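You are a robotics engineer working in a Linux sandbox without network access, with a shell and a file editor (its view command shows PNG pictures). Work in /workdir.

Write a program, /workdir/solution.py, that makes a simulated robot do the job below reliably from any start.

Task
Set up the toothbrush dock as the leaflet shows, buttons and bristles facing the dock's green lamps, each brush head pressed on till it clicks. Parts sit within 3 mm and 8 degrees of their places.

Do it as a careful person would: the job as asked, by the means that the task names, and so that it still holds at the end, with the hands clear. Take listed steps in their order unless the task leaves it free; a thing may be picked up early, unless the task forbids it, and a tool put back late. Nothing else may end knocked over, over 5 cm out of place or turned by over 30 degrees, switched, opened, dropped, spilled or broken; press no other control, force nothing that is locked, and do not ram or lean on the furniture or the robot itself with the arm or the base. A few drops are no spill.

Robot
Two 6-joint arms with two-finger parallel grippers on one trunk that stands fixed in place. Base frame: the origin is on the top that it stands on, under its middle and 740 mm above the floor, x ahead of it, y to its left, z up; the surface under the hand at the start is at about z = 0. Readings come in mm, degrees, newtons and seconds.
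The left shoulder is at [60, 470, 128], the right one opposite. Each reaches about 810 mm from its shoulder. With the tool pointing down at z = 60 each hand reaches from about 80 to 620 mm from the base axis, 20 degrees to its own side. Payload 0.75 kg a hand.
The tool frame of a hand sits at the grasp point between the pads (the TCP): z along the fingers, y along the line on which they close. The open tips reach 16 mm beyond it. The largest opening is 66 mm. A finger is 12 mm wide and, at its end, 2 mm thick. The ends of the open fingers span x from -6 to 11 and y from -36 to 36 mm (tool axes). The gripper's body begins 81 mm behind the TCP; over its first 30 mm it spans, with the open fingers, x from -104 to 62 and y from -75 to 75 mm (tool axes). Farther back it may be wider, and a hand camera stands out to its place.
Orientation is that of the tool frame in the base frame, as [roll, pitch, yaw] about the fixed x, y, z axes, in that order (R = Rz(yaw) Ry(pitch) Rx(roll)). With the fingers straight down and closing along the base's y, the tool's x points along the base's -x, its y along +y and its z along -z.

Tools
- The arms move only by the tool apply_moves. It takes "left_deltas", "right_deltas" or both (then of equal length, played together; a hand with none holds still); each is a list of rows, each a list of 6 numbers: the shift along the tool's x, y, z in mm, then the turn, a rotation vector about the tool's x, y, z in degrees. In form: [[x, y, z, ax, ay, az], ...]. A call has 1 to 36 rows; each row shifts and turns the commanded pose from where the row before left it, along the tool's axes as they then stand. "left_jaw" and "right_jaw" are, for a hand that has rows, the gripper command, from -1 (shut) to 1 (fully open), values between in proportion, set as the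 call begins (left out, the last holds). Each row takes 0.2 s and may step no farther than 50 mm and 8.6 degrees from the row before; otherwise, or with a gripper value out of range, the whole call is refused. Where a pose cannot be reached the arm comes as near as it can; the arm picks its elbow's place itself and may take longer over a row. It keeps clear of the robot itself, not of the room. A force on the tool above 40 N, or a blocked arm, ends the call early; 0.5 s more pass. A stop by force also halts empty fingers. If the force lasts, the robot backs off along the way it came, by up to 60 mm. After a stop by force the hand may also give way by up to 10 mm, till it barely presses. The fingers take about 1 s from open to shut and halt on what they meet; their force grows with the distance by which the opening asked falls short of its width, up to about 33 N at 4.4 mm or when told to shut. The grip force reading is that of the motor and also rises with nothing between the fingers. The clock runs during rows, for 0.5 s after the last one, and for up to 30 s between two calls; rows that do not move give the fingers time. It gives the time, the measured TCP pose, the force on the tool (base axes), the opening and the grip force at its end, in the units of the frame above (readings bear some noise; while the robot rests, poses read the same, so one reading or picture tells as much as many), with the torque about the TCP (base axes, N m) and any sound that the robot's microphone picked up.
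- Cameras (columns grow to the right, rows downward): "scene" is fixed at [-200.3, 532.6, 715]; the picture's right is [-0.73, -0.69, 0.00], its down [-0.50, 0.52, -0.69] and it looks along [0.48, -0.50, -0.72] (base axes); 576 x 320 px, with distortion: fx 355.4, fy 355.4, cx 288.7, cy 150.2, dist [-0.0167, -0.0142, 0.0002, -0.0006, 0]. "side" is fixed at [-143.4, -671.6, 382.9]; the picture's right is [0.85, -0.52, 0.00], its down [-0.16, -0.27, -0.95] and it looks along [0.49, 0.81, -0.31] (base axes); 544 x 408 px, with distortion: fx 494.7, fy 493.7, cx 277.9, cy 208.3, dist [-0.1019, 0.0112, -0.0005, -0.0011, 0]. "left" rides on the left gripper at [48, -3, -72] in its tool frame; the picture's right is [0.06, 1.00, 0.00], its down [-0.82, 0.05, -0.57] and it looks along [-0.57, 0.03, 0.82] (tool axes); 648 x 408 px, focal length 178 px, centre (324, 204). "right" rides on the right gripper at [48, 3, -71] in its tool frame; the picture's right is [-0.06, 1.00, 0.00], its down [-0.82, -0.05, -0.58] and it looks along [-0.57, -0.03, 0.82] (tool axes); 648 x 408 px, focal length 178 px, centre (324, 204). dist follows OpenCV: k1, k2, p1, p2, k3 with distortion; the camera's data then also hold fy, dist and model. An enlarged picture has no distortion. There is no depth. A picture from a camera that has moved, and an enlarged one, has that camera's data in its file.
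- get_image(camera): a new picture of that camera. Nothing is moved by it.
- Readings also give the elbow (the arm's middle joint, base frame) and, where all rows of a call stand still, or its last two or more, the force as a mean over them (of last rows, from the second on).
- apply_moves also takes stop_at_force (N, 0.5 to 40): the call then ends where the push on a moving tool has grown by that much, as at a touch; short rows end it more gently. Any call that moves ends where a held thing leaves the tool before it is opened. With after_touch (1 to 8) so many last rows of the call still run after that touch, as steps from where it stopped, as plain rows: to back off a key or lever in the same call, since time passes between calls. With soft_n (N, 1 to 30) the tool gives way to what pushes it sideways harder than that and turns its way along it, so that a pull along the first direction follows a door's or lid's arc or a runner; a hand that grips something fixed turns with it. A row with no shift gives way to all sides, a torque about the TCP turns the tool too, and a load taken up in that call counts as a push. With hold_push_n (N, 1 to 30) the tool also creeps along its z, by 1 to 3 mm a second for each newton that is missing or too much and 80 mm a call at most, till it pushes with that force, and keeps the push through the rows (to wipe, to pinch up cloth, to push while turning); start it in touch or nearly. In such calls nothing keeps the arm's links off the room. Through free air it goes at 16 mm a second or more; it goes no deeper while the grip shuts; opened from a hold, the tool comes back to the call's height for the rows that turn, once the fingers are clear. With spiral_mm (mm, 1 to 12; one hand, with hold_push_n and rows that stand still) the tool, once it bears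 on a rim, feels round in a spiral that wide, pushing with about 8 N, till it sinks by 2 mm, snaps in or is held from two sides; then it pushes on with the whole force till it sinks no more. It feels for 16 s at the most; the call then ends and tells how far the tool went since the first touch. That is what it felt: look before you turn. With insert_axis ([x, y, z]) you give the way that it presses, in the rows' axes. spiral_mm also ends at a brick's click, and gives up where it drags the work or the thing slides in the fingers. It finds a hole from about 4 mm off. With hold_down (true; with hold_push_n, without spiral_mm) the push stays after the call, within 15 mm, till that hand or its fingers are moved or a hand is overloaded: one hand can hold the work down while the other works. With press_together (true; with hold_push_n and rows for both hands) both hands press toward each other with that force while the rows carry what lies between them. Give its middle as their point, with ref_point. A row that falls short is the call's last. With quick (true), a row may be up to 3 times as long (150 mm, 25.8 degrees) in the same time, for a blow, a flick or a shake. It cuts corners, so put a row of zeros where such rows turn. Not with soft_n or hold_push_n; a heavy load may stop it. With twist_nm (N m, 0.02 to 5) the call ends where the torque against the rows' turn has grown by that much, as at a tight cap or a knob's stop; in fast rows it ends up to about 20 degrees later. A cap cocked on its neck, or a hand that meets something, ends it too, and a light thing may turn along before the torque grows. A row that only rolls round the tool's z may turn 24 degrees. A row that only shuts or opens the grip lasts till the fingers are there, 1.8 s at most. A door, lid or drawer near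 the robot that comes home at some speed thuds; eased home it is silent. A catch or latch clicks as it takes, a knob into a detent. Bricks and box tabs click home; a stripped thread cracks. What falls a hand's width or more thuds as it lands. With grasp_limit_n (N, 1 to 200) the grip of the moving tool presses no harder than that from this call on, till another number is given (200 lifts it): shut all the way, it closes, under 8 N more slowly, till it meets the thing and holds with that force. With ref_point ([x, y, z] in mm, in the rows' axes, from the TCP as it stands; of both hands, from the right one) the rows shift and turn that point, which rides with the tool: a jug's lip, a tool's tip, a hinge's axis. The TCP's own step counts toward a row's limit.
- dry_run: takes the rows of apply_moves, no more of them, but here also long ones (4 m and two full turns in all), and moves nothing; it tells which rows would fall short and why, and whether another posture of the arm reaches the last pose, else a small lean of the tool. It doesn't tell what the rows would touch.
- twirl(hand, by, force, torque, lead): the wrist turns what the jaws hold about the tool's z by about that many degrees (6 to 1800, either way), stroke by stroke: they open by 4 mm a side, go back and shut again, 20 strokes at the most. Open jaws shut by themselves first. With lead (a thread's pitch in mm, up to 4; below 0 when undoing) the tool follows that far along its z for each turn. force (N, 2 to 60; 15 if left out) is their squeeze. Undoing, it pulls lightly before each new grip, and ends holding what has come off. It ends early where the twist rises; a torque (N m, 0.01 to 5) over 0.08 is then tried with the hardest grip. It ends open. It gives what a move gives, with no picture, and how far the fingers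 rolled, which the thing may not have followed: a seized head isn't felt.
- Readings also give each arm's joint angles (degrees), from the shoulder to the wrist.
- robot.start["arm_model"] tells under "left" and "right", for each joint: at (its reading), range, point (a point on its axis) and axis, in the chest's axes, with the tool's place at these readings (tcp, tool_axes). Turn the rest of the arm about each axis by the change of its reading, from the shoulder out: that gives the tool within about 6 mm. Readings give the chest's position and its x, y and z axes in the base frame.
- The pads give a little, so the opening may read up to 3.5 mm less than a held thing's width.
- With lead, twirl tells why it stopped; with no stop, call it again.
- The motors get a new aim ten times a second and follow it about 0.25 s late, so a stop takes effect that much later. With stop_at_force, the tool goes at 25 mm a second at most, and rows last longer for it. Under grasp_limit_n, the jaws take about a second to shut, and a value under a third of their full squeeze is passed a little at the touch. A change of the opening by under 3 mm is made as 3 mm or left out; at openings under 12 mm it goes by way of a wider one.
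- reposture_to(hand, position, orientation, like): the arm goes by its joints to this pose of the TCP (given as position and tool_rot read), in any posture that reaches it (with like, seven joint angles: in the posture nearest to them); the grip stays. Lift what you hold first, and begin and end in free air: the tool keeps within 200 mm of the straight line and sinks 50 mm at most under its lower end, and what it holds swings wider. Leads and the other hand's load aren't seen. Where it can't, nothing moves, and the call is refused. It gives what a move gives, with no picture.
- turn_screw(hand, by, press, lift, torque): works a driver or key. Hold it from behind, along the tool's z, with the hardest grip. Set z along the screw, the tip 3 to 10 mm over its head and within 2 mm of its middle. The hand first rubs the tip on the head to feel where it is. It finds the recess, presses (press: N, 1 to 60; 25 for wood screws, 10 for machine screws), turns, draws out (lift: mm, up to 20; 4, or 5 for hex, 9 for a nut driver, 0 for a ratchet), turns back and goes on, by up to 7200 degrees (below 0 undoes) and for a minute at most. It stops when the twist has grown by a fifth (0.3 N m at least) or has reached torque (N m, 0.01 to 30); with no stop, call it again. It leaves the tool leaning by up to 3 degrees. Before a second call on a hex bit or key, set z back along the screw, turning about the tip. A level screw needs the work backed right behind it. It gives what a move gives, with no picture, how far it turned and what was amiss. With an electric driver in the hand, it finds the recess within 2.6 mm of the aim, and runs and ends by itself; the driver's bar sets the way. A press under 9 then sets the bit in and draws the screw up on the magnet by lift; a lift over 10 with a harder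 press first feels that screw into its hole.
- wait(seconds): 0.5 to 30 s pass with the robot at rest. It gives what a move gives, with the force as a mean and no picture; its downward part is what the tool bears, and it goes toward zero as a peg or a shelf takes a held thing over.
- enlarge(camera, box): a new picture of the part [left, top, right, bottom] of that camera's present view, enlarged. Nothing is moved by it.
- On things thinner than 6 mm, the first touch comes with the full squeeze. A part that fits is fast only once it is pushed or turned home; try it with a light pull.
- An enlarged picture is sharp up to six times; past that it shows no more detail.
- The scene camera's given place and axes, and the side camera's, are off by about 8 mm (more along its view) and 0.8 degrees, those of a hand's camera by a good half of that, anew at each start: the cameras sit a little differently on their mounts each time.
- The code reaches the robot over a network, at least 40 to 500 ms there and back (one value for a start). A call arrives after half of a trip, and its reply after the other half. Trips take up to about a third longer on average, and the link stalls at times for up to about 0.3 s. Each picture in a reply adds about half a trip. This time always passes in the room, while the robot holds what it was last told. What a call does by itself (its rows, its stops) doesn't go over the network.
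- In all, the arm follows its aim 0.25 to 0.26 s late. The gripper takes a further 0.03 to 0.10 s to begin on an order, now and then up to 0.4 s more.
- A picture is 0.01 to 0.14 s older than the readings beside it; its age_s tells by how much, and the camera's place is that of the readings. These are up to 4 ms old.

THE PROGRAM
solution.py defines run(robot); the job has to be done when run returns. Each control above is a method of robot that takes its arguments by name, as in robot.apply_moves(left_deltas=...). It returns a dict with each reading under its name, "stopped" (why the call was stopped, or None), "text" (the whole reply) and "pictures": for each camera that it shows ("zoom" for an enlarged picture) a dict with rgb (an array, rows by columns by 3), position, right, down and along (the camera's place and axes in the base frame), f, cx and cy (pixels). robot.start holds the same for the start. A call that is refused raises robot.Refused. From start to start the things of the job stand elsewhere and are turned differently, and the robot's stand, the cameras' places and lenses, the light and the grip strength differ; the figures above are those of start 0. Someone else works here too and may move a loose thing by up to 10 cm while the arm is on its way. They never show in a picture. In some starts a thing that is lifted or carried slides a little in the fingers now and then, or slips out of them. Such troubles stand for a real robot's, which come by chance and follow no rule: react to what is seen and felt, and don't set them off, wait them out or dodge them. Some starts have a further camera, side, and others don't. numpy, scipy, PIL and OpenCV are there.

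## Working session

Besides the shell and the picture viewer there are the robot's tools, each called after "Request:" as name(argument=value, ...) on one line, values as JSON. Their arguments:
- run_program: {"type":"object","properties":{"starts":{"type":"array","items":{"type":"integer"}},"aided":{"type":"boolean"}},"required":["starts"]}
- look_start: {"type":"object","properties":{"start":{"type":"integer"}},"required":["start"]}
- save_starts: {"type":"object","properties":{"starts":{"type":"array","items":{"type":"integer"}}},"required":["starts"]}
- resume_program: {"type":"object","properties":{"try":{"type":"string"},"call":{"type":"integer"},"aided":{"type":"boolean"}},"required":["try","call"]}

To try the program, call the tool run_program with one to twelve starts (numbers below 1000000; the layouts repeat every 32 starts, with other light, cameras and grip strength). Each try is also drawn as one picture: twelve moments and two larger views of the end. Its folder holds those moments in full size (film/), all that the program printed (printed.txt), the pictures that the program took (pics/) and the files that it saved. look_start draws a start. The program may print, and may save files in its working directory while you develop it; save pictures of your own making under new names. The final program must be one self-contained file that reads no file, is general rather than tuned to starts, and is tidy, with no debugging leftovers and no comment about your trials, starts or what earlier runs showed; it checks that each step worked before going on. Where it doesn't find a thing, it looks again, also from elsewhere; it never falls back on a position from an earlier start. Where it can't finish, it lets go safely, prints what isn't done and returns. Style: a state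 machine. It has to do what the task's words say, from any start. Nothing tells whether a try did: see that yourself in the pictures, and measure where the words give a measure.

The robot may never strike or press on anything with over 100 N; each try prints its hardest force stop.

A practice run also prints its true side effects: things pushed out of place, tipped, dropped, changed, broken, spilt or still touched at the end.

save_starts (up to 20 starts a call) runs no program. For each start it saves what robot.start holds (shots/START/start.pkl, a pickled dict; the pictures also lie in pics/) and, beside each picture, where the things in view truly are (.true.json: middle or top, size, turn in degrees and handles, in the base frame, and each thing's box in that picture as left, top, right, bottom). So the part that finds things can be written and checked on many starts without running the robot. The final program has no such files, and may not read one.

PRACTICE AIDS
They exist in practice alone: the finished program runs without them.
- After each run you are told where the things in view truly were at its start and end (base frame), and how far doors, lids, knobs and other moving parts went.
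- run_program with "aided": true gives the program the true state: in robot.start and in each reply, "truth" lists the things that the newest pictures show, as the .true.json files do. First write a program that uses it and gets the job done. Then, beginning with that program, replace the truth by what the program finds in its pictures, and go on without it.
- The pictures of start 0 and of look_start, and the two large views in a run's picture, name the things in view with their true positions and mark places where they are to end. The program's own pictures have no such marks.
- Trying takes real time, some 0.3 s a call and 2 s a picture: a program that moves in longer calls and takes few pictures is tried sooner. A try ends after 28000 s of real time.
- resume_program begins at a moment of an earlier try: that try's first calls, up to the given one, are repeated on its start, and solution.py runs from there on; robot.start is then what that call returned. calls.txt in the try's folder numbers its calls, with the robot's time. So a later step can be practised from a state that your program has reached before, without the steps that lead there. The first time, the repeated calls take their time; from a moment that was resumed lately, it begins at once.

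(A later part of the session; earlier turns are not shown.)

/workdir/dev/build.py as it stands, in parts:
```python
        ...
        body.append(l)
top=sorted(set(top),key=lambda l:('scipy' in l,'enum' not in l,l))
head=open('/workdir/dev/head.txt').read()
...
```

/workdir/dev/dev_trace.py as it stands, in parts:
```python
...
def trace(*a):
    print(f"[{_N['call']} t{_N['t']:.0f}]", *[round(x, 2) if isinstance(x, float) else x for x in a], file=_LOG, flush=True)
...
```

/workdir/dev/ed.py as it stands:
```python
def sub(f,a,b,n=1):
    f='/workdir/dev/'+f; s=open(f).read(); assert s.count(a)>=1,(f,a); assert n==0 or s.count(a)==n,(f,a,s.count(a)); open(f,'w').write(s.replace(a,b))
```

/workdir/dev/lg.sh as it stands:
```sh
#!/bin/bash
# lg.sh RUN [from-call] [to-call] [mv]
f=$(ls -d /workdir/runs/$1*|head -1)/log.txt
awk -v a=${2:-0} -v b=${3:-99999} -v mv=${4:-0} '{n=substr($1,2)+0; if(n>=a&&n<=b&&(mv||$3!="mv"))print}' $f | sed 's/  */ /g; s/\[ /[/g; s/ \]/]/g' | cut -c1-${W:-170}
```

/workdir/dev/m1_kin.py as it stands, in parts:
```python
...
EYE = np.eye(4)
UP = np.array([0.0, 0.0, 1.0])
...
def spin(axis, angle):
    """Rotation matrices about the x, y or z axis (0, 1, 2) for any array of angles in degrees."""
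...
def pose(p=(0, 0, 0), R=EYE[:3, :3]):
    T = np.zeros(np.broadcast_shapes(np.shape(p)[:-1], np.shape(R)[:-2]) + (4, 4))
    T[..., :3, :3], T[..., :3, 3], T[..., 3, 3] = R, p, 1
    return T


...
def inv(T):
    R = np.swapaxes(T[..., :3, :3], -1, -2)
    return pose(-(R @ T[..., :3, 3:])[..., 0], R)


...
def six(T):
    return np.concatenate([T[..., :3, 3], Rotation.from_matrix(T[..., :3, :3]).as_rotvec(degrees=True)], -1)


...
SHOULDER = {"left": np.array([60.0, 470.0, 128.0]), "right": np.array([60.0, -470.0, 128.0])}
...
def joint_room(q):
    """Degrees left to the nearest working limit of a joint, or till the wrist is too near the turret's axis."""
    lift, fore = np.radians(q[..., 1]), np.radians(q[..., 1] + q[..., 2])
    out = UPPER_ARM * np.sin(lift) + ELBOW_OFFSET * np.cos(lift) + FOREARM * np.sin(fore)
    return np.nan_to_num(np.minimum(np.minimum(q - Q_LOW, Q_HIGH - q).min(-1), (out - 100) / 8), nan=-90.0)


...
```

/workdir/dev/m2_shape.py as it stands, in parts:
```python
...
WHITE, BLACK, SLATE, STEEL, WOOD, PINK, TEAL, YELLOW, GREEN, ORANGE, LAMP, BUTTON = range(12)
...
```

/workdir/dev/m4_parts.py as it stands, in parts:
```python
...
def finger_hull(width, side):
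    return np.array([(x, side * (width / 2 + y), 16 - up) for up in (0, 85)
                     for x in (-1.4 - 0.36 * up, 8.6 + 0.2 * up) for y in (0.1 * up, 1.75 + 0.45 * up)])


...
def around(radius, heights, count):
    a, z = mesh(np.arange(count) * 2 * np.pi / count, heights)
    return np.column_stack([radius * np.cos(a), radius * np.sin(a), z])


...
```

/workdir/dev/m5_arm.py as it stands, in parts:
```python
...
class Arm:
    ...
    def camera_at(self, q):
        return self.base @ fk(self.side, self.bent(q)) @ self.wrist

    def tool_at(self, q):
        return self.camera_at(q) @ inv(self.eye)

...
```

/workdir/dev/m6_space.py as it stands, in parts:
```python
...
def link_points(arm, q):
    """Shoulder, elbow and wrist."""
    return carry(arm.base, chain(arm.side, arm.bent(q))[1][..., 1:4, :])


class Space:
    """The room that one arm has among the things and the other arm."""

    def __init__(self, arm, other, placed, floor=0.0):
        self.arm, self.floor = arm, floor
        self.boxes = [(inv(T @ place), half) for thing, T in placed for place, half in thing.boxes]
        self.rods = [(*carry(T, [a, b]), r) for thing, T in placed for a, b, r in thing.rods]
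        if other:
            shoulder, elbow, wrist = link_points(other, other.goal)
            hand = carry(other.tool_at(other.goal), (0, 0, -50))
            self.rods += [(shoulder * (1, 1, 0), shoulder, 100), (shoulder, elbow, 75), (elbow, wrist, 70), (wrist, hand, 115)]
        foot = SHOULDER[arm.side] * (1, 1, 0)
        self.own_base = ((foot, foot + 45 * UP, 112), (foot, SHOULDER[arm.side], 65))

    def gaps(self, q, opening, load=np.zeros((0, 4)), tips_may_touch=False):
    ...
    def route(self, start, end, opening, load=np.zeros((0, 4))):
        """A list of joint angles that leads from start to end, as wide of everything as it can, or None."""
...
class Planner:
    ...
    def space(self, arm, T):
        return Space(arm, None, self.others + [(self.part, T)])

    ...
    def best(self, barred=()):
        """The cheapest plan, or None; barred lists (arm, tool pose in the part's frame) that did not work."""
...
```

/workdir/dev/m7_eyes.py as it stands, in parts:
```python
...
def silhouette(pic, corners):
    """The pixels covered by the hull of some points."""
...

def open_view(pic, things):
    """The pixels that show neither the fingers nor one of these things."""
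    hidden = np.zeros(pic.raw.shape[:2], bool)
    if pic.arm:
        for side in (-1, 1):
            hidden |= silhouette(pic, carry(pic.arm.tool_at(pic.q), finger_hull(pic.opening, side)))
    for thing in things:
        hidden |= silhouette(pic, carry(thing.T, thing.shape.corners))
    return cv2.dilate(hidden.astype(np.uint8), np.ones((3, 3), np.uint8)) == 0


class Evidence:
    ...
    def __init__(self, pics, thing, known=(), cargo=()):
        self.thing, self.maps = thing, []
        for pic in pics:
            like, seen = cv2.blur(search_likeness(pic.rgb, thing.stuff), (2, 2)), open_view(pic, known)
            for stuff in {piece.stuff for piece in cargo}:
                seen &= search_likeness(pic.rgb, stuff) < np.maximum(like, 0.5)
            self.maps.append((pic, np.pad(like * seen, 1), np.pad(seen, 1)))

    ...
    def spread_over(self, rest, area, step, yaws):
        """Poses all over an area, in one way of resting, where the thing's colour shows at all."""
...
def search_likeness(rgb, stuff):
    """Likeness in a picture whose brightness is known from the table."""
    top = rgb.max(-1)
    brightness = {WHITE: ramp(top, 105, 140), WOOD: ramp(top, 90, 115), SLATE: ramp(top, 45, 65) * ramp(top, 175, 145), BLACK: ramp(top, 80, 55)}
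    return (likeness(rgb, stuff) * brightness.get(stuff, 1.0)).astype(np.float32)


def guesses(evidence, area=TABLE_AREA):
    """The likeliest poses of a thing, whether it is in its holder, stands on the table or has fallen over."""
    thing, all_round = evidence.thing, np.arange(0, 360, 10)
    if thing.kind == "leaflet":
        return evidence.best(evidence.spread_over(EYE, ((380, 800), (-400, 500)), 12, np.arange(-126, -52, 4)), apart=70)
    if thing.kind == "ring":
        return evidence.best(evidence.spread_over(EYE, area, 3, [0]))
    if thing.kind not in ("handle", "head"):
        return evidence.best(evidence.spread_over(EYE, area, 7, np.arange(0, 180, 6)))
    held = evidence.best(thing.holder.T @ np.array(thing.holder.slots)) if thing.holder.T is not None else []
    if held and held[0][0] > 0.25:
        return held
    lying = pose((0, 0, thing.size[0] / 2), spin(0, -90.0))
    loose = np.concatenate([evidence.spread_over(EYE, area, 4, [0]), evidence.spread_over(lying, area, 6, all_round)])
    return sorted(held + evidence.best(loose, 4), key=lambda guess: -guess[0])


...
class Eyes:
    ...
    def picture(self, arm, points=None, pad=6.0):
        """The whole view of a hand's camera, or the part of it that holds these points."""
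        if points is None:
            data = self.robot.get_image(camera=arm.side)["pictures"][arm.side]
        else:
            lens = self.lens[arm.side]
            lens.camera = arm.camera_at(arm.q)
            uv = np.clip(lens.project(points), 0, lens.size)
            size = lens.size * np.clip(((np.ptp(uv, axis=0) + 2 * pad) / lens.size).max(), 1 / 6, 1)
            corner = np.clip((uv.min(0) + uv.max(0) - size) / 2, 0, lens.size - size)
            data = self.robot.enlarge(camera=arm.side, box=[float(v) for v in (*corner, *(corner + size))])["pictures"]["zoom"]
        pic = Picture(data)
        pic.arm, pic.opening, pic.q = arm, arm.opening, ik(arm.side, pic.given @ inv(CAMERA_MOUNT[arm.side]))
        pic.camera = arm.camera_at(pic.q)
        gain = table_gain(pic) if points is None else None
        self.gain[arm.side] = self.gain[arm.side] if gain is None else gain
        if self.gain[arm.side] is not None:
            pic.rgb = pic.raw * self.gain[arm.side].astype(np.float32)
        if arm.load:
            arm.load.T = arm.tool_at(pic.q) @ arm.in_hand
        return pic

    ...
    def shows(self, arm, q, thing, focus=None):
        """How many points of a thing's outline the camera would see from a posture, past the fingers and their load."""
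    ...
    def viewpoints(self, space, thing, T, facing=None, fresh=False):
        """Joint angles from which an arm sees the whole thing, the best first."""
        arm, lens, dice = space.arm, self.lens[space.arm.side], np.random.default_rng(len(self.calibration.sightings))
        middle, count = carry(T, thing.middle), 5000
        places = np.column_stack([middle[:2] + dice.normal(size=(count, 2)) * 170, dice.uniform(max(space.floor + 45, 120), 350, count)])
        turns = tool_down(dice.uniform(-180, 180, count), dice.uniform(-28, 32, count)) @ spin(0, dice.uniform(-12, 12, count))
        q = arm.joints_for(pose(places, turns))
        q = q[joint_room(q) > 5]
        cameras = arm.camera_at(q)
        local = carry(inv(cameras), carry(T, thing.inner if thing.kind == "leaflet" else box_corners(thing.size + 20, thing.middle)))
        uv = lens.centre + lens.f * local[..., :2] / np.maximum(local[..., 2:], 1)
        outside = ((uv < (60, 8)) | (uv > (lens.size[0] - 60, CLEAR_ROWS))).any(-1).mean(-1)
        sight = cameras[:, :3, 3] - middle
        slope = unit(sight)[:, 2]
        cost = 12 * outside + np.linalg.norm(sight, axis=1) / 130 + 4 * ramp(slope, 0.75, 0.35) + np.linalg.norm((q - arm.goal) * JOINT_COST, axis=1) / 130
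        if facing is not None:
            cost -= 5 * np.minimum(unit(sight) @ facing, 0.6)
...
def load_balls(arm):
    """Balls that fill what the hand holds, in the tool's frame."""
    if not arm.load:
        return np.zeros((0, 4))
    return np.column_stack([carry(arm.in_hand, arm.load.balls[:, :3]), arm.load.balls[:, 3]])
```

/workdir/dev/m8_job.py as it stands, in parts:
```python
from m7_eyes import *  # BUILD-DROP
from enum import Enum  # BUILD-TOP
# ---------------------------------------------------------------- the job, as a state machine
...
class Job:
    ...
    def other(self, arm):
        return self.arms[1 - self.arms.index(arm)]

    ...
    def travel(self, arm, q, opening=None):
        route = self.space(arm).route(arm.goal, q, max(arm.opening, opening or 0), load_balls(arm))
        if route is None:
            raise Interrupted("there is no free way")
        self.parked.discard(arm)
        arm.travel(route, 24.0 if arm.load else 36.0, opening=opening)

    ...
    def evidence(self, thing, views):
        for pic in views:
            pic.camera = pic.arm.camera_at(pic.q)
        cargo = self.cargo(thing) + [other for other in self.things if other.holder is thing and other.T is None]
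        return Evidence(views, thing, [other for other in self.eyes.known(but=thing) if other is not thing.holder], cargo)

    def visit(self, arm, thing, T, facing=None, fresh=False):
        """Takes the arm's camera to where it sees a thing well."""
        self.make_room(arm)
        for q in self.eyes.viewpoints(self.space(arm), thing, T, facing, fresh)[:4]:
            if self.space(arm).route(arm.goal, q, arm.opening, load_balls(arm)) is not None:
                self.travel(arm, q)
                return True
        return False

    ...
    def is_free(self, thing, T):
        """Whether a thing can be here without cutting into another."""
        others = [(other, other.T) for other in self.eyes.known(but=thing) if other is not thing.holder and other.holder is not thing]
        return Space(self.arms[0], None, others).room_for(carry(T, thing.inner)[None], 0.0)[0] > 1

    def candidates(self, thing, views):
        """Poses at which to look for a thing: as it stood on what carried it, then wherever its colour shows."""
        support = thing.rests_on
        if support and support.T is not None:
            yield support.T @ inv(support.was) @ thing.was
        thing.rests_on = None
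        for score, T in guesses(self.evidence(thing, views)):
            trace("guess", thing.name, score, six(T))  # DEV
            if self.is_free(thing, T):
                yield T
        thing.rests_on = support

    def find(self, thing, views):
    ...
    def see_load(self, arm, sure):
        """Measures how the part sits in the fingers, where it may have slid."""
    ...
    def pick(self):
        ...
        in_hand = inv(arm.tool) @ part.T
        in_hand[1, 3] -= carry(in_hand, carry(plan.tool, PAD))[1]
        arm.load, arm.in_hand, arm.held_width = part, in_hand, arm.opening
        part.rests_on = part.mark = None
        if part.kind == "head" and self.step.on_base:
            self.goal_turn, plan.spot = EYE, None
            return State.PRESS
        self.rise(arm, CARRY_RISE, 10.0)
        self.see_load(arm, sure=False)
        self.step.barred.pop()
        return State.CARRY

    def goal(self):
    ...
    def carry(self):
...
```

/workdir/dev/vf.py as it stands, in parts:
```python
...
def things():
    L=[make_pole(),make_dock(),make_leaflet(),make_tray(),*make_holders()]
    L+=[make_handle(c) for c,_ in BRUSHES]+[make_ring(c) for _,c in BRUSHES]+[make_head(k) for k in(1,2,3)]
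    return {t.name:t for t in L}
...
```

View /workdir/runs/018_start0/pics/035_right.png

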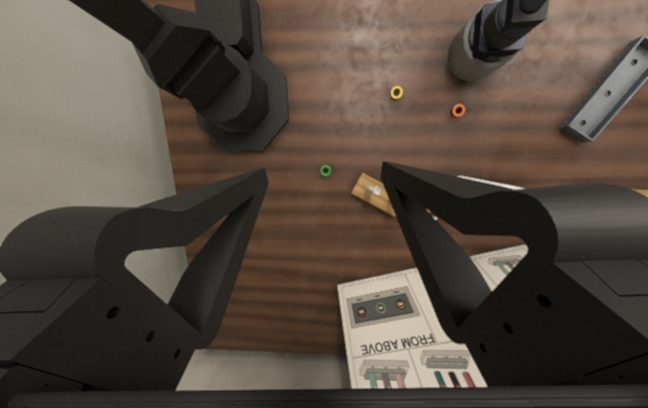

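```bash
cd /workdir/dev; cat > p1.py <<'E'
from ed import sub
sub('m6_space.py','''class Space:
    """The room''','''def arm_rods(arm):
    """Rods that fill an arm: foot, turret, upper arm, forearm and hand."""
    shoulder, elbow, wrist = link_points(arm, arm.goal)
    foot, hand = shoulder * (1, 1, 0), carry(arm.tool_at(arm.goal), (0, 0, -50))
    return [(foot, foot + 45 * UP, 112), (foot, shoulder, 65), (shoulder, elbow, 55), (elbow, wrist, 50), (wrist, hand, 95)]


class Space:
    """The room''')
sub('m6_space.py','''        if other:
            shoulder, elbow, wrist = link_points(other, other.goal)
            hand = carry(other.tool_at(other.goal), (0, 0, -50))
            self.rods += [(shoulder * (1, 1, 0), shoulder, 100), (shoulder, elbow, 75), (elbow, wrist, 70), (wrist, hand, 115)]
        foot = SHOULDER[arm.side] * (1, 1, 0)
        self.own_base = ((foot, foot + 45 * UP, 112), (foot, SHOULDER[arm.side], 65))
''','''        self.rods += [(a, b, r + 20) for a, b, r in arm_rods(other)] if other else []
        self.own_base = arm_rods(arm)[:2]
''')
sub('m7_eyes.py','''def open_view(pic, things):
    """The pixels that show neither the fingers nor one of these things."""
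    hidden = np.zeros(pic.raw.shape[:2], bool)
    if pic.arm:
        for side in (-1, 1):
            hidden |= silhouette(pic, carry(pic.arm.tool_at(pic.q), finger_hull(pic.opening, side)))
    for thing in things:
        hidden |= silhouette(pic, carry(thing.T, thing.shape.corners))
    return''','''def open_view(pic, things, rods):
    """The pixels that show neither the fingers nor one of these things and rods."""
    hulls = [carry(pic.arm.tool_at(pic.q), finger_hull(pic.opening, side)) for side in (-1, 1)]
    hulls += [carry(thing.T, thing.shape.corners) for thing in things]
    hulls += [np.vstack([end + around(r, (-20, 20), 10) for end in (a, b)]) for a, b, r in rods]
    hidden = np.any([silhouette(pic, hull) for hull in hulls], 0)
    return''')
sub('m7_eyes.py','''            like, seen = cv2.blur(search_likeness(pic.rgb, thing.stuff), (2, 2)), open_view(pic, known)
''','''            like = cv2.blur(search_likeness(pic.rgb, thing.stuff), (2, 2))
            seen = open_view(pic, known, pic.robot_rods if thing.stuff in (BLACK, SLATE) else ())
''')
sub('m7_eyes.py','''        pic.camera = arm.camera_at(pic.q)
        gain =''','''        pic.camera = arm.camera_at(pic.q)
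        pic.robot_rods = [rod for other in self.calibration.arms for rod in arm_rods(other)[:3 if other is arm else 5]]
        gain =''')
sub('m7_eyes.py','''    held = evidence.best(thing.holder.T @ np.array(thing.holder.slots)) if thing.holder.T is not None else []
    if held and held[0][0] > 0.25:
        return held
    lying = pose((0, 0, thing.size[0] / 2), spin(0, -90.0))
    loose = np.concatenate([evidence.spread_over(EYE, area, 4, [0]), evidence.spread_over(lying, area, 6, all_round)])
    return sorted(held + evidence.best(loose, 4), key=lambda guess: -guess[0])
''','''    lying = pose((0, 0, thing.size[0] / 2), spin(0, -90.0))
    return evidence.best(np.concatenate([evidence.spread_over(EYE, area, 4, [0]), evidence.spread_over(lying, area, 6, all_round)]), 4)
''')
sub('m7_eyes.py','''"""The likeliest poses of a thing, whether it is in its holder, stands on the table or has fallen over."""''','''"""The likeliest poses of a thing that stands on the table or has fallen over."""''')
sub('m7_eyes.py','''        q = q[joint_room(q) > 5]
''','''        q = q[(joint_room(q) > 5) & (np.abs(places[:, 1]) < 540)]
''')
sub('m8_job.py','''        """Poses at which to look for a thing: as it stood on what carried it, then wherever its colour shows."""
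        support = thing.rests_on
        if support and support.T is not None:
            yield support.T @ inv(support.was) @ thing.was
        thing.rests_on = None
        for score, T in guesses(self.evidence(thing, views)):
            trace("guess", thing.name, score, six(T))  # DEV
            if self.is_free(thing, T):
                yield T
        thing.rests_on = support
''','''        """Poses at which to look for a thing: as it stood on what carried it, in its holder, then wherever its colour shows."""
        support, holder = thing.rests_on, thing.holder
        if support and support.T is not None:
            yield support.T @ inv(support.was) @ thing.was
        thing.rests_on, evidence = None, self.evidence(thing, views)
        if holder and holder.T is not None:
            yield from (T for score, T in evidence.best(holder.T @ np.array(holder.slots)) if self.is_free(thing, T))
        trace("guesses", thing.name, [(round(score, 2), six(T).round()) for score, T in guesses(evidence)])  # DEV
        yield from (T for score, T in guesses(evidence) if self.is_free(thing, T))
        thing.rests_on = support
''')
sub('m8_job.py','''        self.see_load(arm, sure=False)
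        self.step.barred.pop()
''','''        self.see_load(arm, sure=False)
        self.step.barred.pop()
        part.holder = None
''')
sub('m8_job.py','''            if self.space(arm).route(arm.goal, q, arm.opening, load_balls(arm)) is not None:
                self.travel(arm, q)
                return True
        return False''','''            with suppress(Interrupted):
                self.travel(arm, q)
                return True
        return False''')
sub('m8_job.py','''from enum import Enum  # BUILD-TOP''','''from contextlib import suppress  # BUILD-TOP
from enum import Enum  # BUILD-TOP''')
sub('build.py',"'enum' not in l,l","'enum' not in l and 'contextlib' not in l,l")
E
python3 p1.py && python3 build.py; cat m3_edge.py | sed -n 1,176p
```

```text
2076 lines
from m2_shape import *  # BUILD-DROP
from scipy.ndimage import gaussian_filter1d  # BUILD-TOP
# ---------------------------------------------------------------- pictures and edge fitting

HUES = {WOOD: (37, 5, 0.28), PINK: (-15, 16, 0.22), TEAL: (178, 16, 0.3), YELLOW: (49, 7, 0.52),   # hue, its range, least vividness
        GREEN: (125, 22, 0.36), ORANGE: (22, 7, 0.62), LAMP: (150, 22, 0.2)}
EDGE_BIAS = 1.9       # pixels; neighbouring edge points err together, so each counts for little
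MOST_SURPRISE = 7.0   # standard deviations by which a fit may lie off its guess


class Picture:
    """A picture, white-balanced, with its camera's pose in whatever frame the things in it are sought."""

    def __init__(self, data):
        self.rgb = self.raw = np.asarray(data["rgb"], np.float32)
        self.f, self.centre = float(data["f"]), np.array([data["cx"], data["cy"]]) - 0.5
        self.size = np.array(self.raw.shape[1::-1])
        u, _, vt = np.linalg.svd(np.column_stack([data["right"], data["down"], data["along"]]))
        self.given = pose(data["position"], u @ vt)
        self.camera = self.given
        self.arm, self.q, self.opening = None, None, None   # the arm that took it, as it then stood

    def project(self, points):
        c = carry(inv(self.camera), points)
        return self.centre + self.f * c[..., :2] / np.maximum(c[..., 2:], 1.0)

    def rays(self, uv):
        uv = (np.atleast_2d(uv) - self.centre) / self.f
        return unit(np.column_stack([uv, np.ones(len(uv))])) @ self.camera[:3, :3].T

    def at_height(self, uv, z):
        d = self.rays(uv)
        return self.camera[:3, 3] + d * ((z - self.camera[2, 3]) / np.minimum(d[:, 2], -1e-3))[:, None]

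    def holds(self, uv, border=2):
        return ((uv > border) & (uv < self.size - 1 - border)).all(-1)

    def colours(self, uv):
        uv = np.asarray(uv, np.float32)
        return cv2.remap(self.rgb, uv[..., 0], uv[..., 1], cv2.INTER_LINEAR, borderMode=cv2.BORDER_REPLICATE)


def saturation(rgb):
    return np.ptp(rgb, axis=-1) / (rgb.max(-1) + 12)


def vividness(rgb):
    """Saturation that stays high where a bright colour is washed out by glare."""
    return np.ptp(rgb, axis=-1) / np.minimum(rgb.max(-1) + 12, 165)


def hue_match(rgb, stuff):
    r, g, b = np.moveaxis(rgb, -1, 0)
    middle, width, _ = HUES[stuff]
    return ramp(np.abs(wrap(np.degrees(np.arctan2(np.sqrt(3) * (g - b), 2 * r - g - b)) - middle)), width + 8, width)


def likeness(rgb, stuff):
    """How well colours fit a stuff, from 0 to 1."""
    top, sat = rgb.max(-1), saturation(rgb)
    if stuff not in HUES:
        warm = (rgb[..., 0] - rgb[..., 2]) / (top + 12)
        if stuff == WHITE:
            return ramp(sat, 0.36, 0.2) * ramp(top, 50, 90)
        if stuff == BLACK:
            return ramp(warm, 0.3, 0.14) * ramp(top, 150, 100) * ramp(sat, 0.45, 0.3)
        if stuff == STEEL:
            return ramp(sat, 0.6, 0.4)
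        return ramp(warm, 0.16, 0.04) * ramp(sat, 0.42, 0.3)
    weakest = HUES[stuff][2]
    return hue_match(rgb, stuff) * ramp(vividness(rgb), weakest - 0.12, weakest)


def find_edges(pic, uv, normal, stuff, reach, keep=3):
    """The best few edges along each normal: their offsets in pixels and their merits."""
    offsets = np.arange(-reach - 5, reach + 6)
    along = np.column_stack([-normal[:, 1], normal[:, 0]])
    grid = uv[:, None] + offsets[None, :, None] * normal[:, None]
    profile = np.mean([pic.colours(grid + k * along[:, None]) for k in (-2, -1, 0, 1, 2)], 0)
    slope = gaussian_filter1d(profile, 1.0, axis=1, order=1)
    inside = (np.roll(profile, 2, 1) + np.roll(profile, 3, 1)) / 2
    outside = (np.roll(profile, -2, 1) + np.roll(profile, -3, 1)) / 2
    strength = np.linalg.norm(slope, axis=2)
    merit = 1 - np.exp(-np.maximum(strength - 1.0, 0) / (3 + 0.04 * np.minimum(inside.max(2), outside.max(2))))
    for kind in np.unique(stuff):
        rows = stuff == kind
        a, b = inside[rows], outside[rows]
        fits = likeness(a, kind)
        if kind == WHITE:
            fits *= np.maximum(ramp(a.min(2) - b.min(2), 0, 0.12 * a.min(2) + 8), ramp(saturation(b) - saturation(a), 0.05, 0.2))
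        elif kind in (BLACK, BUTTON):
            fits = np.maximum(fits * ramp(b.max(2) - a.max(2), -4, 10), ramp(b.max(2) / (a.max(2) + 5), 1.35, 1.8) * ramp(a.max(2), 125, 95))
        elif kind == SLATE:
            fits *= 1 - 0.8 * likeness(b, kind) * ramp(np.abs(a.max(2) - b.max(2)), 70, 35)
        elif kind != STEEL:
            paler = ramp(vividness(a) - vividness(b), 0.02, 0.16)
            fits = hue_match(a, kind) * ramp(vividness(a) / HUES[kind][2], 0.5, 0.8) * np.maximum(paler, 1 - 0.8 * hue_match(b, kind))
        merit[rows] *= fits
    before, after = np.roll(strength, 1, 1), np.roll(strength, -1, 1)
    merit *= (strength >= before) & (strength > after) & (np.abs(offsets) <= reach) & pic.holds(grid, 3)
    best = np.argsort(-merit, 1)[:, :keep]
    fine = offsets + np.clip(0.5 * (before - after) / np.minimum(before - 2 * strength + after, -1e-6), -0.5, 0.5)
    return np.take_along_axis(fine, best, 1), np.take_along_axis(merit, best, 1)


def sight_lines(pic, shape, T, others=(), margin=1.5):
    """A thing's unhidden outline in a picture: pixels, normals, stuff, and pixels moved per step of its pose."""
    M = inv(pic.camera) @ T
    points, normals, stuff = shape.outline(inv(M)[:3, 3])
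    c = carry(M, points)
    uv = pic.centre + pic.f * c[:, :2] / np.maximum(c[:, 2:], 1.0)
    ok = (c[:, 2] > 12) & pic.holds(uv, 4)
    for other, place in others:
        if ok.any():
            back = inv(place)
            ok[ok] = ~other.cover.blocks(carry(back, pic.camera[:3, 3]), carry(back @ T, points[ok]), margin)
    points, normals, stuff, c, uv = points[ok], normals[ok], stuff[ok], c[ok], uv[ok]
    flat = (normals @ M[:3, :3].T)[:, :2]
    scale = pic.f / (c[:, 2] * np.linalg.norm(flat, axis=1))
    return uv, unit(flat), stuff, np.hstack([normals, np.radians(np.cross(points, normals))]) * scale[:, None]


class Fit:
    """A pose found in pictures, the information that the edges gave about it, and the share of outline found."""

    def __init__(self, T, info, share=0.0, count=0, miss=9.0, surprise=0.0):
        self.T, self.info, self.count, self.miss, self.surprise = T, info, count, miss, surprise
        self.share = share if surprise < MOST_SURPRISE else 0.0
        self.merit = self.share - 0.15 * miss - 0.004 * surprise ** 2


def fit_pose(pics, shape, T, cov, others=(), start=None, rounds=5, margin=1.5):
    """Fits a shape's outline to the edges in pictures, given a prior pose and its covariance in the shape's axes."""
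    prior, weight = T, np.linalg.inv(cov)
    T, spread = (T, cov) if start is None else (start, cov / 5)
    fit = Fit(T, np.zeros((6, 6)))
    for turn in range(rounds):
        rows, found, merits = [], [], []
        for pic in pics:
            uv, normal, stuff, J = sight_lines(pic, shape, T, others, margin)
            if len(uv):
                doubt = np.sqrt(np.einsum("ij,jk,ik->i", J, spread, J))
                offsets, merit = find_edges(pic, uv, normal, stuff, int(np.clip(2.5 * np.percentile(doubt, 85) + 3, 4, 70)))
                rows.append(J), found.append(offsets), merits.append(merit)
        if sum(map(len, rows)) < 8:
            return fit
        J, found, merits = np.vstack(rows), np.vstack(found), np.vstack(merits)
        doubt = np.sqrt(np.einsum("ij,jk,ik->i", J, spread, J))
        away, step = six(inv(prior) @ T), np.zeros(6)
        for shrink in (1.5, 1.0, 0.7, 0.5, 0.35, 0.25, 0.17, 0.12):
            width = np.maximum(doubt * shrink, 0.7)[:, None]
            miss = found - (J @ step)[:, None]
            vote = merits * np.exp(-0.5 * (miss / width) ** 2)
            vote /= vote.sum(1, keepdims=True) + 0.08
            vote /= width ** 2 + EDGE_BIAS ** 2
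            info = (J * vote.sum(1, keepdims=True)).T @ J
            step = np.linalg.solve(info + weight, J.T @ (vote * found).sum(1) - weight @ away)
        T = T @ step_of(step)
        miss = np.where(merits > 0.15, np.abs(found - (J @ step)[:, None]), 99).min(1)
        good, away = miss < 1.5, six(inv(prior) @ T)
        fit = Fit(T, info, good.mean(), good.sum(), np.sqrt(np.mean(miss[good] ** 2)) if good.any() else 9.0, np.sqrt(away @ weight @ away))
        spread = spread * 0.12
        if turn >= 1 and np.percentile(doubt, 85) < 6 and np.abs(J @ step).max() < 1.0:
            break
    return fit


def best_fit(pics, shape, priors, others):
    """The best fit from several prior poses; while it is poor, it is begun again from scattered poses."""
    fit, (T, cov) = max(((fit_pose(pics, shape, *prior, others), prior) for prior in priors), key=lambda pair: pair[0].merit)
    steps = np.random.default_rng(0).multivariate_normal(np.zeros(6), cov, 4)
    for step in np.vstack([steps, -steps]):
        if fit.share > 0.88:
            break
        fit = max(fit, fit_pose(pics, shape, T, cov, others, T @ step_of(step)), key=lambda fit: fit.merit)
    return fit
```

Request:
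run_program(starts=[0], aided=true)

```text
start 0: the program ran to its end; ended at 2928 s after 1474 calls; force stops 5, the hardest at 65 N; side effects: none; picture: runs/019_start0/film.png
truly, at the start (base frame, mm): toothbrush dock middle [295.0, 64.0, 21.0], turned -103.0 degrees; drip tray middle [89.0, 240.0, 8.0], turned 147.0 degrees; pink toothbrush handle middle [293.0, 256.0, 93.0], turned -81.0 degrees; yellow name ring middle [64.0, -146.0, 5.0], turned 52.0 degrees; black toothbrush handle middle [305.0, 386.0, 93.0], turned -117.0 degrees; green name ring middle [212.0, -292.0, 5.0], turned 86.0 degrees; teal toothbrush handle middle [299.0, 321.0, 93.0], turned -87.0 degrees; orange name ring middle [105.0, -25.0, 5.0], turned -150.0 degrees; brush head middle [309.0, -103.0, 50.0], turned -120.0 degrees; brush head middle [282.0, -151.0, 50.0], turned -120.0 degrees; brush head middle [255.0, -199.0, 50.0], turned -120.0 degrees; leaflet middle [530.0, -45.0, 133.0], turned -76.0 degrees; peg board middle [284.0, -152.0, 14.0], turned -120.0 degrees; handle block middle [299.0, 321.0, 12.0], turned -95.0 degrees
truly, at the end (base frame, mm): toothbrush dock middle [295.0, 64.0, 21.0], turned -103.0 degrees; drip tray middle [301.0, 63.0, 32.0], turned -103.0 degrees; pink toothbrush handle middle [314.0, 121.0, 116.0], turned -106.0 degrees; yellow name ring middle [314.0, 121.0, 173.0], turned -136.0 degrees; black toothbrush handle middle [270.0, 479.0, 14.0], turned 88.0 degrees; green name ring middle [329.0, 477.0, 13.0], turned -92.0 degrees; teal toothbrush handle middle [287.0, 4.0, 116.0], turned -101.0 degrees; orange name ring middle [287.0, 4.0, 173.0], turned 121.0 degrees; brush head middle [372.0, 474.0, 12.0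], turned 88.0 degrees; brush head middle [281.0, -149.0, 50.0], turned -119.0 degrees; brush head middle [255.0, -197.0, 50.0], turned -119.0 degrees; handle block middle [297.0, 322.0, 12.0], turned -95.0 degrees; peg board middle [283.0, -150.0, 14.0], turned -119.0 degrees
Not in place: drip tray, black handle, pink handle, teal handle, green ring, yellow ring, brush head 1, brush head 2, brush head 3
```

```bash
cd /workdir/dev; W=200 ./lg.sh 019 0 2000 | grep -v "resid\|errors\|settle\|survey" | grep -n "" | awk -F: '{print}' > /tmp/l.txt; grep -n "STATE PICK brush" /tmp/l.txt | head -3; grep "judge\|INTERR\|LOST\|BUG\|TEXT" /tmp/l.txt | head -40
```

```text
322:322:[376 t630] STATE PICK brush head 1 real 339 cpu 48
61:[105 t212] judge drip tray [-0.16 -0.03 -0.11 0.27 0.09 -0.17] True
94:[142 t268] judge black handle [0.23 -0.45 -0.15 0.26 0.11 0.42] True
117:[166 t305] judge pink handle [0.59 0.03 -0.07 0.23 -0.05 -0.91] True
143:[191 t343] judge teal handle [-0.09 0.09 0.34 0.36 -0. -0.46] True
161:[208 t373] INTERRUPTED the part does not go on
174:[219 t386] INTERRUPTED the part does not go on
187:[231 t400] INTERRUPTED the part does not go on
191:[233 t407] TEXT stopped in row 19 (right hand): the held thing left the tool; the commanded pose is now the measured one
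192:[233 t407] INTERRUPTED stopped in row 19 (right hand): the held thing left the tool; the commanded pose is now the measured one
222:[276 t478] judge green ring [0.22 -0.06 1.54 0.03 -0.27 99.92] True
245:[299 t517] judge yellow ring [-0.14 -0.44 0.14 -0.28 0.32 0.15] True
263:[316 t544] INTERRUPTED the part does not go on
274:[328 t560] INTERRUPTED the part does not go on
287:[342 t580] INTERRUPTED the part does not go on
319:[376 t630] judge orange ring [-0.09 0.23 -0.41 0.44 0.42 29.96] True
340:[398 t671] INTERRUPTED the part does not go on
355:[413 t692] INTERRUPTED the part does not go on
365:[419 t696] LOST black handle
473:[604 t1099] TEXT heard: snap | stops so far: 1, the hardest at 46 N | stopped in row 9 (left hand): the force on the tool passed its limit at 46 N (the readings are from after the stop); the commanded
474:[604 t1099] INTERRUPTED stopped in row 9 (left hand): the force on the tool passed its limit at 46 N (the readings are from after the stop); the commanded pose is now the measured one
476:[605 t1101] TEXT stops so far: 1, the hardest at 46 N
478:[606 t1103] TEXT stops so far: 1, the hardest at 46 N
479:[607 t1106] TEXT stops so far: 1, the hardest at 46 N
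480:[609 t1108] TEXT stops so far: 1, the hardest at 46 N
481:[611 t1110] TEXT stops so far: 1, the hardest at 46 N
484:[613 t1115] TEXT stops so far: 1, the hardest at 46 N
486:[615 t1122] TEXT stops so far: 1, the hardest at 46 N
488:[617 t1126] TEXT stops so far: 1, the hardest at 46 N
490:[619 t1136] TEXT stops so far: 1, the hardest at 46 N
491:[620 t1137] TEXT stops so far: 1, the hardest at 46 N
494:[622 t1143] TEXT stops so far: 1, the hardest at 46 N
496:[624 t1149] TEXT stops so far: 1, the hardest at 46 N
498:[626 t1154] TEXT stops so far: 1, the hardest at 46 N
500:[628 t1156] TEXT stops so far: 1, the hardest at 46 N
503:[630 t1166] TEXT stops so far: 1, the hardest at 46 N
504:[631 t1168] TEXT stops so far: 1, the hardest at 46 N
506:[633 t1170] TEXT stops so far: 1, the hardest at 46 N
508:[635 t1172] TEXT stops so far: 1, the hardest at 46 N
510:[637 t1175] TEXT stops so far: 1, the hardest at 46 N
512:[639 t1178] TEXT stops so far: 1, the hardest at 46 N
```

View /workdir/runs/019_start0/film.png

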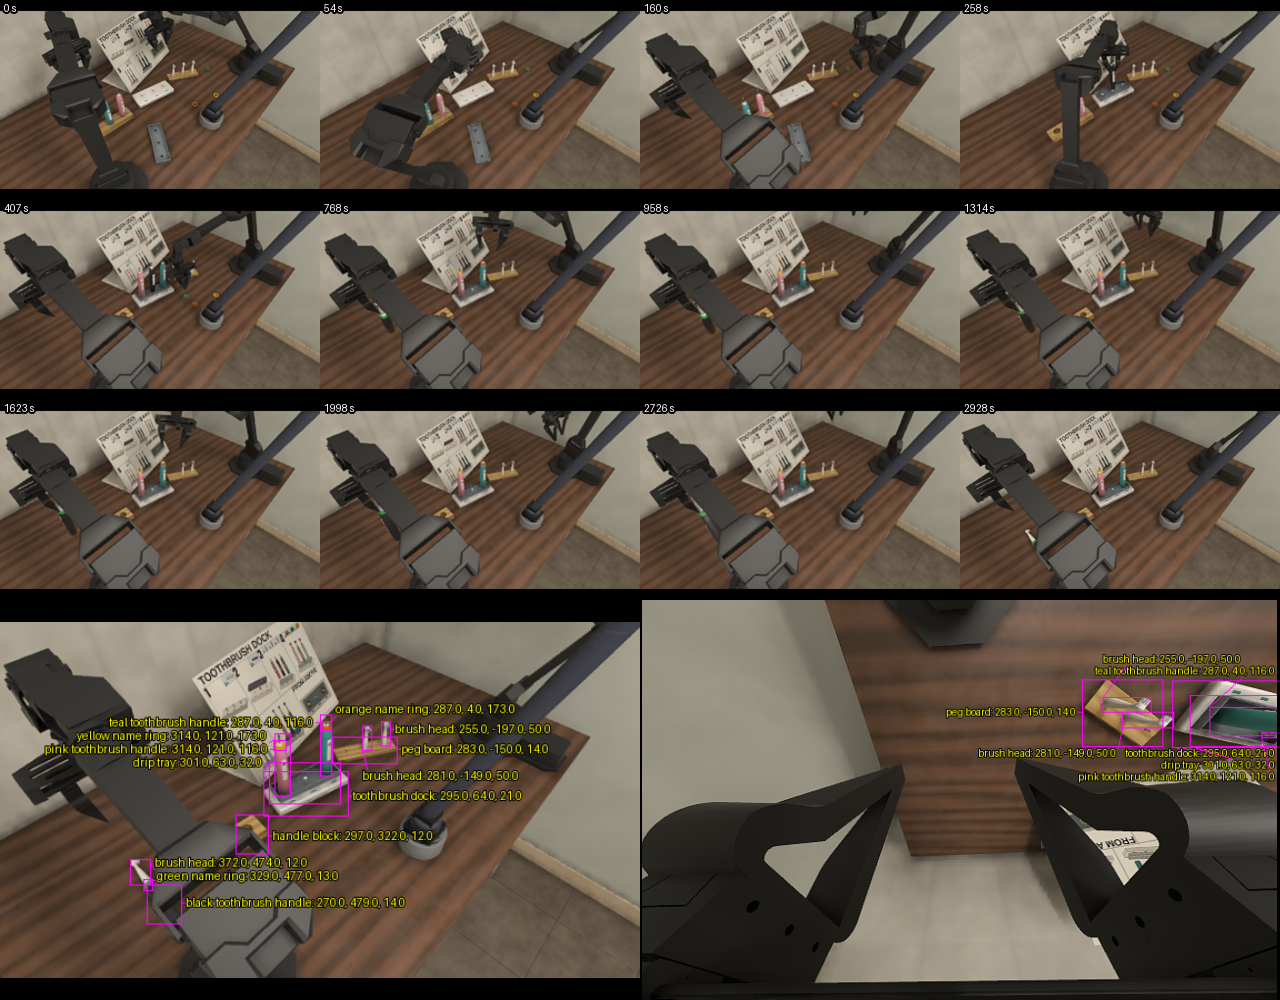

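```bash
cd /workdir/dev; W=210 ./lg.sh 019 191 233 1 | grep -v "resid\|errors\|survey" | head -90
```

```text
[191 t343] fit 65 teal handle l share 0.87 n 188 miss 0.40 sur 0.7 f 638 moved [0.63 0.88 0.09 0.37 -0.13 -0.42] true [286.0, 5.0, 116.0] -103 tilt=0 foot_top_z=[28.0, 203.0]
[191 t343] judge teal handle [-0.09 0.09 0.34 0.36 -0. -0.46] True
[191 t343] STATE CHOOSE teal handle real 175 cpu 34
[191 t343] PLAN green ring right cost 5.1 lean 20 q [30. -9. 149. 33. 39. 77.] spot None
[191 t343] STATE PICK green ring real 175 cpu 34
[192 t348] mv l 18 [249. 472. 300.] err [-2.52 0.45 -0.28 1.82 0.14 -2.28] F [2. -0. 2.] w 44.0 
[193 t351] mv r 13 [213. -300. 64.] err [0.23 -0.55 0.13 -0.14 0.21 0.13] F [-0. 0. 1.] w 40.0 
[194 t351] fit 66 green ring r share 0.91 n 87 miss 0.25 sur 0.5 f 1071 moved [-0.78 0.26 0.57 0.05 -0.02 0.01] true [212.0, -292.0, 5.0] 86 tilt=0 foot_top_z=[0.0, 9.0]
[195 t353] mv r 4 [211. -300. 28.] err [0.08 -0.24 0.19 0.28 -0.25 -0.27] F [0. -0. 0.] w 40.0 
[196 t355] mv r 4 [211. -299. 18.] err [0.04 -0.04 0.04 -0.15 0.07 0.23] F [-0. 0. 2.] w 40.0 
[196 t355] settle [0.54 0.37 0.11 0.12 -0.09 0.04] [0.04 -0.04 0.04 -0.15 0.07 0.23]
[197 t355] fit 67 green ring r share 0.88 n 84 miss 0.22 sur 0.3 f 1002 moved [-0.03 0.39 -0.13 0.07 0.01 0.] true [212.0, -292.0, 5.0] 86 tilt=0 foot_top_z=[0.0, 9.0]
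[197 t355] grasp off [-0.1 0.54 -0.3 -0.1 0.02 -0.07]
[198 t357] mv r 5 [211. -300. 17.] err [0.07 -0.25 0. -0.25 0.11 0.33] F [-0. -0. 3.] w 21.8 
[198 t357] grip 21.8 23.0
[199 t359] mv r 6 [210. -301. 67.] err [0.01 0.65 -0.15 0.2 -0.13 -0.17] F [-1. 0. -2.] w 21.8 
[200 t359] fit 68 green ring r share 0.86 n 66 miss 0.39 sur 0.5 f 944 moved [-0.24 0.61 -0.14 -0.15 -0.34 0.19] true [212.0, -293.0, 55.0] 86 tilt=0 foot_top_z=[50.0, 59.0]
[200 t359] STATE CARRY green ring real 182 cpu 35
[201 t365] mv r 23 [297. 54. 226.] err [-0.17 -0.88 0.39 0.54 -0.02 -0.2] F [-2. -4. -2.] w 21.8 
[201 t365] STATE ALIGN green ring real 184 cpu 35
[201 t365] peek [59, 124, 30, 81, 85, 48, 147, 174, 158, 190, 0, 0, 0, 46, 242, 0, 195] 1
[202 t367] mv r 3 [321. 44. 221.] err [0.12 -0.95 0.49 -0.03 -0.14 0.03] F [0. 1. 1.] w 21.8 
[203 t367] fit 69 green ring r share 0.75 n 65 miss 0.42 sur 0.6 f 943 moved [-0.08 0.07 0.16 0.92 0.68 -0.23] true [324.0, 53.0, 209.0] 62 tilt=0 foot_top_z=[204.0, 214.0]
[204 t367] fit 70 black handle r share 0.83 n 104 miss 0.56 sur 0.7 f 818 moved [-0.12 1.27 -0.68 0.12 -0.3 0.01] true [300.0, 62.0, 116.0] -102 tilt=0 foot_top_z=[28.0, 203.0]
[205 t369] mv r 4 [299. 54. 205.] err [-0.02 -0.41 0.37 0.36 -0.11 0.25] F [4. 5. 1.] w 21.8 
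[206 t371] mv r 4 [297. 54. 196.] err [0.01 -0.23 0.17 -0.13 -0.19 -0.23] F [3. 6. 1.] w 21.8 
[206 t371] settle [-0.3 0.15 -1.37 -0.16 0.3 -0.19] [0.01 -0.23 0.17 -0.13 -0.19 -0.23]
[207 t371] fit 71 green ring r share 0.86 n 61 miss 0.38 sur 0.9 f 942 moved [0.09 -0.08 -0.21 -0.45 -0.34 0.11] true [299.0, 62.0, 183.0] 63 tilt=1 foot_top_z=[179.0, 188.0]
[207 t371] align 0 [-0.02 -0.51 -1.64 -0.75 -0.09 -0.12]
[207 t371] STATE INSERT green ring real 190 cpu 36
[208 t373] mv r 4 [296. 55. 195.] err [-0.09 0.08 1.28 -0.18 -0.69 -0.19] F [2. 5. 5.] w 21.8 
[208 t373] insert 2.6 10.89 [2.3 5.1 5.] [-0.09 0.08 1.28 -0.18 -0.69 -0.19]
[208 t373] INTERRUPTED the part does not go on
[208 t373] STATE RECOVER green ring real 191 cpu 36
[209 t375] mv r 6 [297. 52. 235.] err [-0.11 -0.38 0.76 0.33 -1.01 -0.36] F [-3. -5. -3.] w 21.8 
[209 t375] STATE CARRY green ring real 192 cpu 36
[210 t376] mv r 2 [298. 55. 231.] err [-0.09 -0.16 -0.1 0.27 0.36 0.17] F [2. 4. 2.] w 21.8 
[210 t376] STATE ALIGN green ring real 193 cpu 36
[210 t376] peek [59, 125, 30, 0, 85, 50, 153, 176, 158, 189, 0, 0, 0, 48, 242, 0, 193] 1
[211 t377] mv r 3 [320. 44. 225.] err [0.19 -0.36 0.14 -0.56 -0.11 0.01] F [-3. -4. -2.] w 21.8 
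[212 t377] fit 72 green ring r share 0.74 n 57 miss 0.39 sur 0.2 f 944 moved [-0.01 -0.03 0.04 -0.27 -0.15 0.04] true [323.0, 53.0, 213.0] 63 tilt=1 foot_top_z=[208.0, 217.0]
[213 t377] fit 73 black handle r share 0.80 n 101 miss 0.49 sur 0.3 f 837 moved [-0.1 0.25 -0.16 -0.04 0. -0.] true [300.0, 63.0, 116.0] -101 tilt=0 foot_top_z=[28.0, 203.0]
[214 t380] mv r 4 [299. 53. 216.] err [0.08 0.68 0.24 0.1 0.19 -0.06] F [3. 5. 5.] w 21.8 
[215 t381] mv r 4 [297. 53. 199.] err [0.01 0.21 -0.17 -0.08 0.12 -0.07] F [4. 5. 1.] w 21.8 
[215 t381] settle [-0.3 -0.13 1.18 0.17 0.02 -0.08] [0.01 0.21 -0.17 -0.08 0.12 -0.07]
[216 t381] fit 74 green ring r share 0.87 n 67 miss 0.35 sur 0.6 f 943 moved [-0.01 -0.07 -0.12 -0.35 0.05 -0.11] true [300.0, 62.0, 186.0] 63 tilt=0 foot_top_z=[182.0, 191.0]
[216 t381] align 0 [0.25 -0.92 1.24 -0.29 0.17 -0.16]
[217 t384] mv r 5 [297. 53. 196.] err [0.07 -0.12 -0.13 -0.25 -0.02 0.11] F [3. 4. 0.] w 21.8 
[217 t384] settle [-0.33 -0.2 -1.94 -0.13 0.31 0.06] [0.07 -0.12 -0.13 -0.25 -0.02 0.11]
[218 t384] fit 75 green ring r share 0.83 n 64 miss 0.36 sur 0.3 f 943 moved [0. -0.02 -0.05 -0.22 -0.02 -0.04] true [300.0, 62.0, 183.0] 63 tilt=0 foot_top_z=[179.0, 188.0]
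[218 t384] align 1 [0.36 -0.72 -2.12 -0.52 0.28 0.06]
[218 t384] STATE INSERT green ring real 200 cpu 36
[219 t386] mv r 4 [297. 54. 195.] err [0.02 0.59 0.26 -0.43 0.09 0.06] F [2. 5. 6.] w 21.8 
[219 t386] insert 2.6 10.7 [1.6 4.6 6.3] [0.02 0.59 0.26 -0.43 0.09 0.06]
[219 t386] INTERRUPTED the part does not go on
[219 t386] STATE RECOVER green ring real 201 cpu 36
[220 t388] mv r 6 [298. 52. 233.] err [0.07 0.27 -0.82 -0.04 0.25 -0.01] F [-3. -4. -2.] w 21.8 
[220 t388] STATE CARRY green ring real 203 cpu 36
[221 t389] mv r 2 [298. 54. 235.] err [0. -0.14 0.65 0.12 -0.31 0.21] F [2. 3. 2.] w 21.8 
[221 t389] STATE ALIGN green ring real 203 cpu 36
[221 t389] peek [58, 123, 27, 0, 85, 42, 149, 174, 159, 190, 0, 0, 0, 5, 240, 0, 194] 1
[222 t390] mv r 3 [320. 45. 222.] err [-0.06 -0.57 0.1 -0.17 -0.16 -0.1] F [-3. -2. -2.] w 21.8 
[223 t390] fit 76 green ring r share 0.74 n 57 miss 0.34 sur 0.2 f 943 moved [-0.01 0.05 0.12 0.28 0.07 0.02] true [322.0, 54.0, 210.0] 63 tilt=0 foot_top_z=[205.0, 214.0]
[224 t390] fit 77 black handle r share 0.79 n 98 miss 0.58 sur 0.2 f 822 moved [-0.19 0.05 -0.11 0.03 0.02 -0.] true [300.0, 63.0, 116.0] -102 tilt=0 foot_top_z=[28.0, 203.0]
[225 t393] mv r 4 [298. 54. 206.] err [-0.03 -0.17 0.13 0.21 -0.06 0.15] F [4. 6. 1.] w 21.8 
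[226 t394] mv r 4 [297. 53. 197.] err [-0.02 0.1 -0.25 -0.26 0.06 -0.21] F [2. 5. 2.] w 21.8 
[226 t394] settle [-1.27 -0.07 -0.35 0.04 0.34 -0.16] [-0.02 0.1 -0.25 -0.26 0.06 -0.21]
[227 t396] mv r 5 [298. 53. 200.] err [0.1 0.15 0.15 -0.1 -0.1 0.06] F [2. 4. 1.] w 21.8 
[227 t396] settle [0.52 -0.29 2.38 0.22 -0.03 -0.01] [0.1 0.15 0.15 -0.1 -0.1 0.06]
[228 t396] fit 78 green ring r share 0.90 n 69 miss 0.34 sur 0.2 f 943 moved [0.01 -0.02 -0.06 -0.11 0.01 -0.04] true [301.0, 62.0, 187.0] 63 tilt=0 foot_top_z=[183.0, 192.0]
[228 t396] align 0 [1.17 -0.43 2.47 0.07 0.14 -0.01]
[229 t398] mv r 5 [297. 54. 198.] err [-0.09 0.12 -0.15 0.12 0.21 -0.05] F [3. 5. 2.] w 21.8 
[229 t398] settle [-0.31 0.39 0.43 0.11 -0.16 -0.01] [-0.09 0.12 -0.15 0.12 0.21 -0.05]
[230 t398] fit 79 green ring r share 0.88 n 68 miss 0.35 sur 0.2 f 943 moved [-0.01 -0.03 -0.07 -0.15 0.01 -0.04] true [300.0, 63.0, 185.0] 63 tilt=1 foot_top_z=[180.0, 190.0]
[230 t398] align 1 [-0.25 -0.28 0.3 0.01 -0.05 -0.09]
[230 t398] STATE INSERT green ring real 211 cpu 37
[231 t400] mv r 4 [297. 55. 195.] err [-0.11 0.47 0.54 0.03 -0.02 0.05] F [2. 5. 4.] w 21.8 
[231 t400] insert 2.6 10.82 [2.3 4.6 4.2] [-0.11 0.47 0.54 0.03 -0.02 0.05]
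[231 t400] INTERRUPTED the part does not go on
[231 t400] STATE RECOVER green ring real 212 cpu 37
[232 t402] mv r 6 [296. 53. 235.] err [-0.13 0.34 -0.44 0.07 0.01 -0.1] F [-2. -5. -2.] w 21.8 
[232 t402] STATE PUT_ASIDE green ring real 214 cpu 37
[232 t402] STATE CARRY green ring real 214 cpu 37
[233 t407] mv r 19 [178. -35. 66.] err [-0.17 0.03 0.26 0.13 0.14 -0.15] F [1. 0. 2.] w 0.0 stopped in row 19 (right hand): the held thing left the tool; the commanded pose is now the measured one stopped in ro
[233 t407] TEXT stopped in row 19 (right hand): the held thing left the tool; the commanded pose is now the measured one
[233 t407] INTERRUPTED stopped in row 19 (right hand): the held thing left the tool; the commanded pose is now the measured one
[233 t407] STATE RECOVER green ring real 217 cpu 37
```

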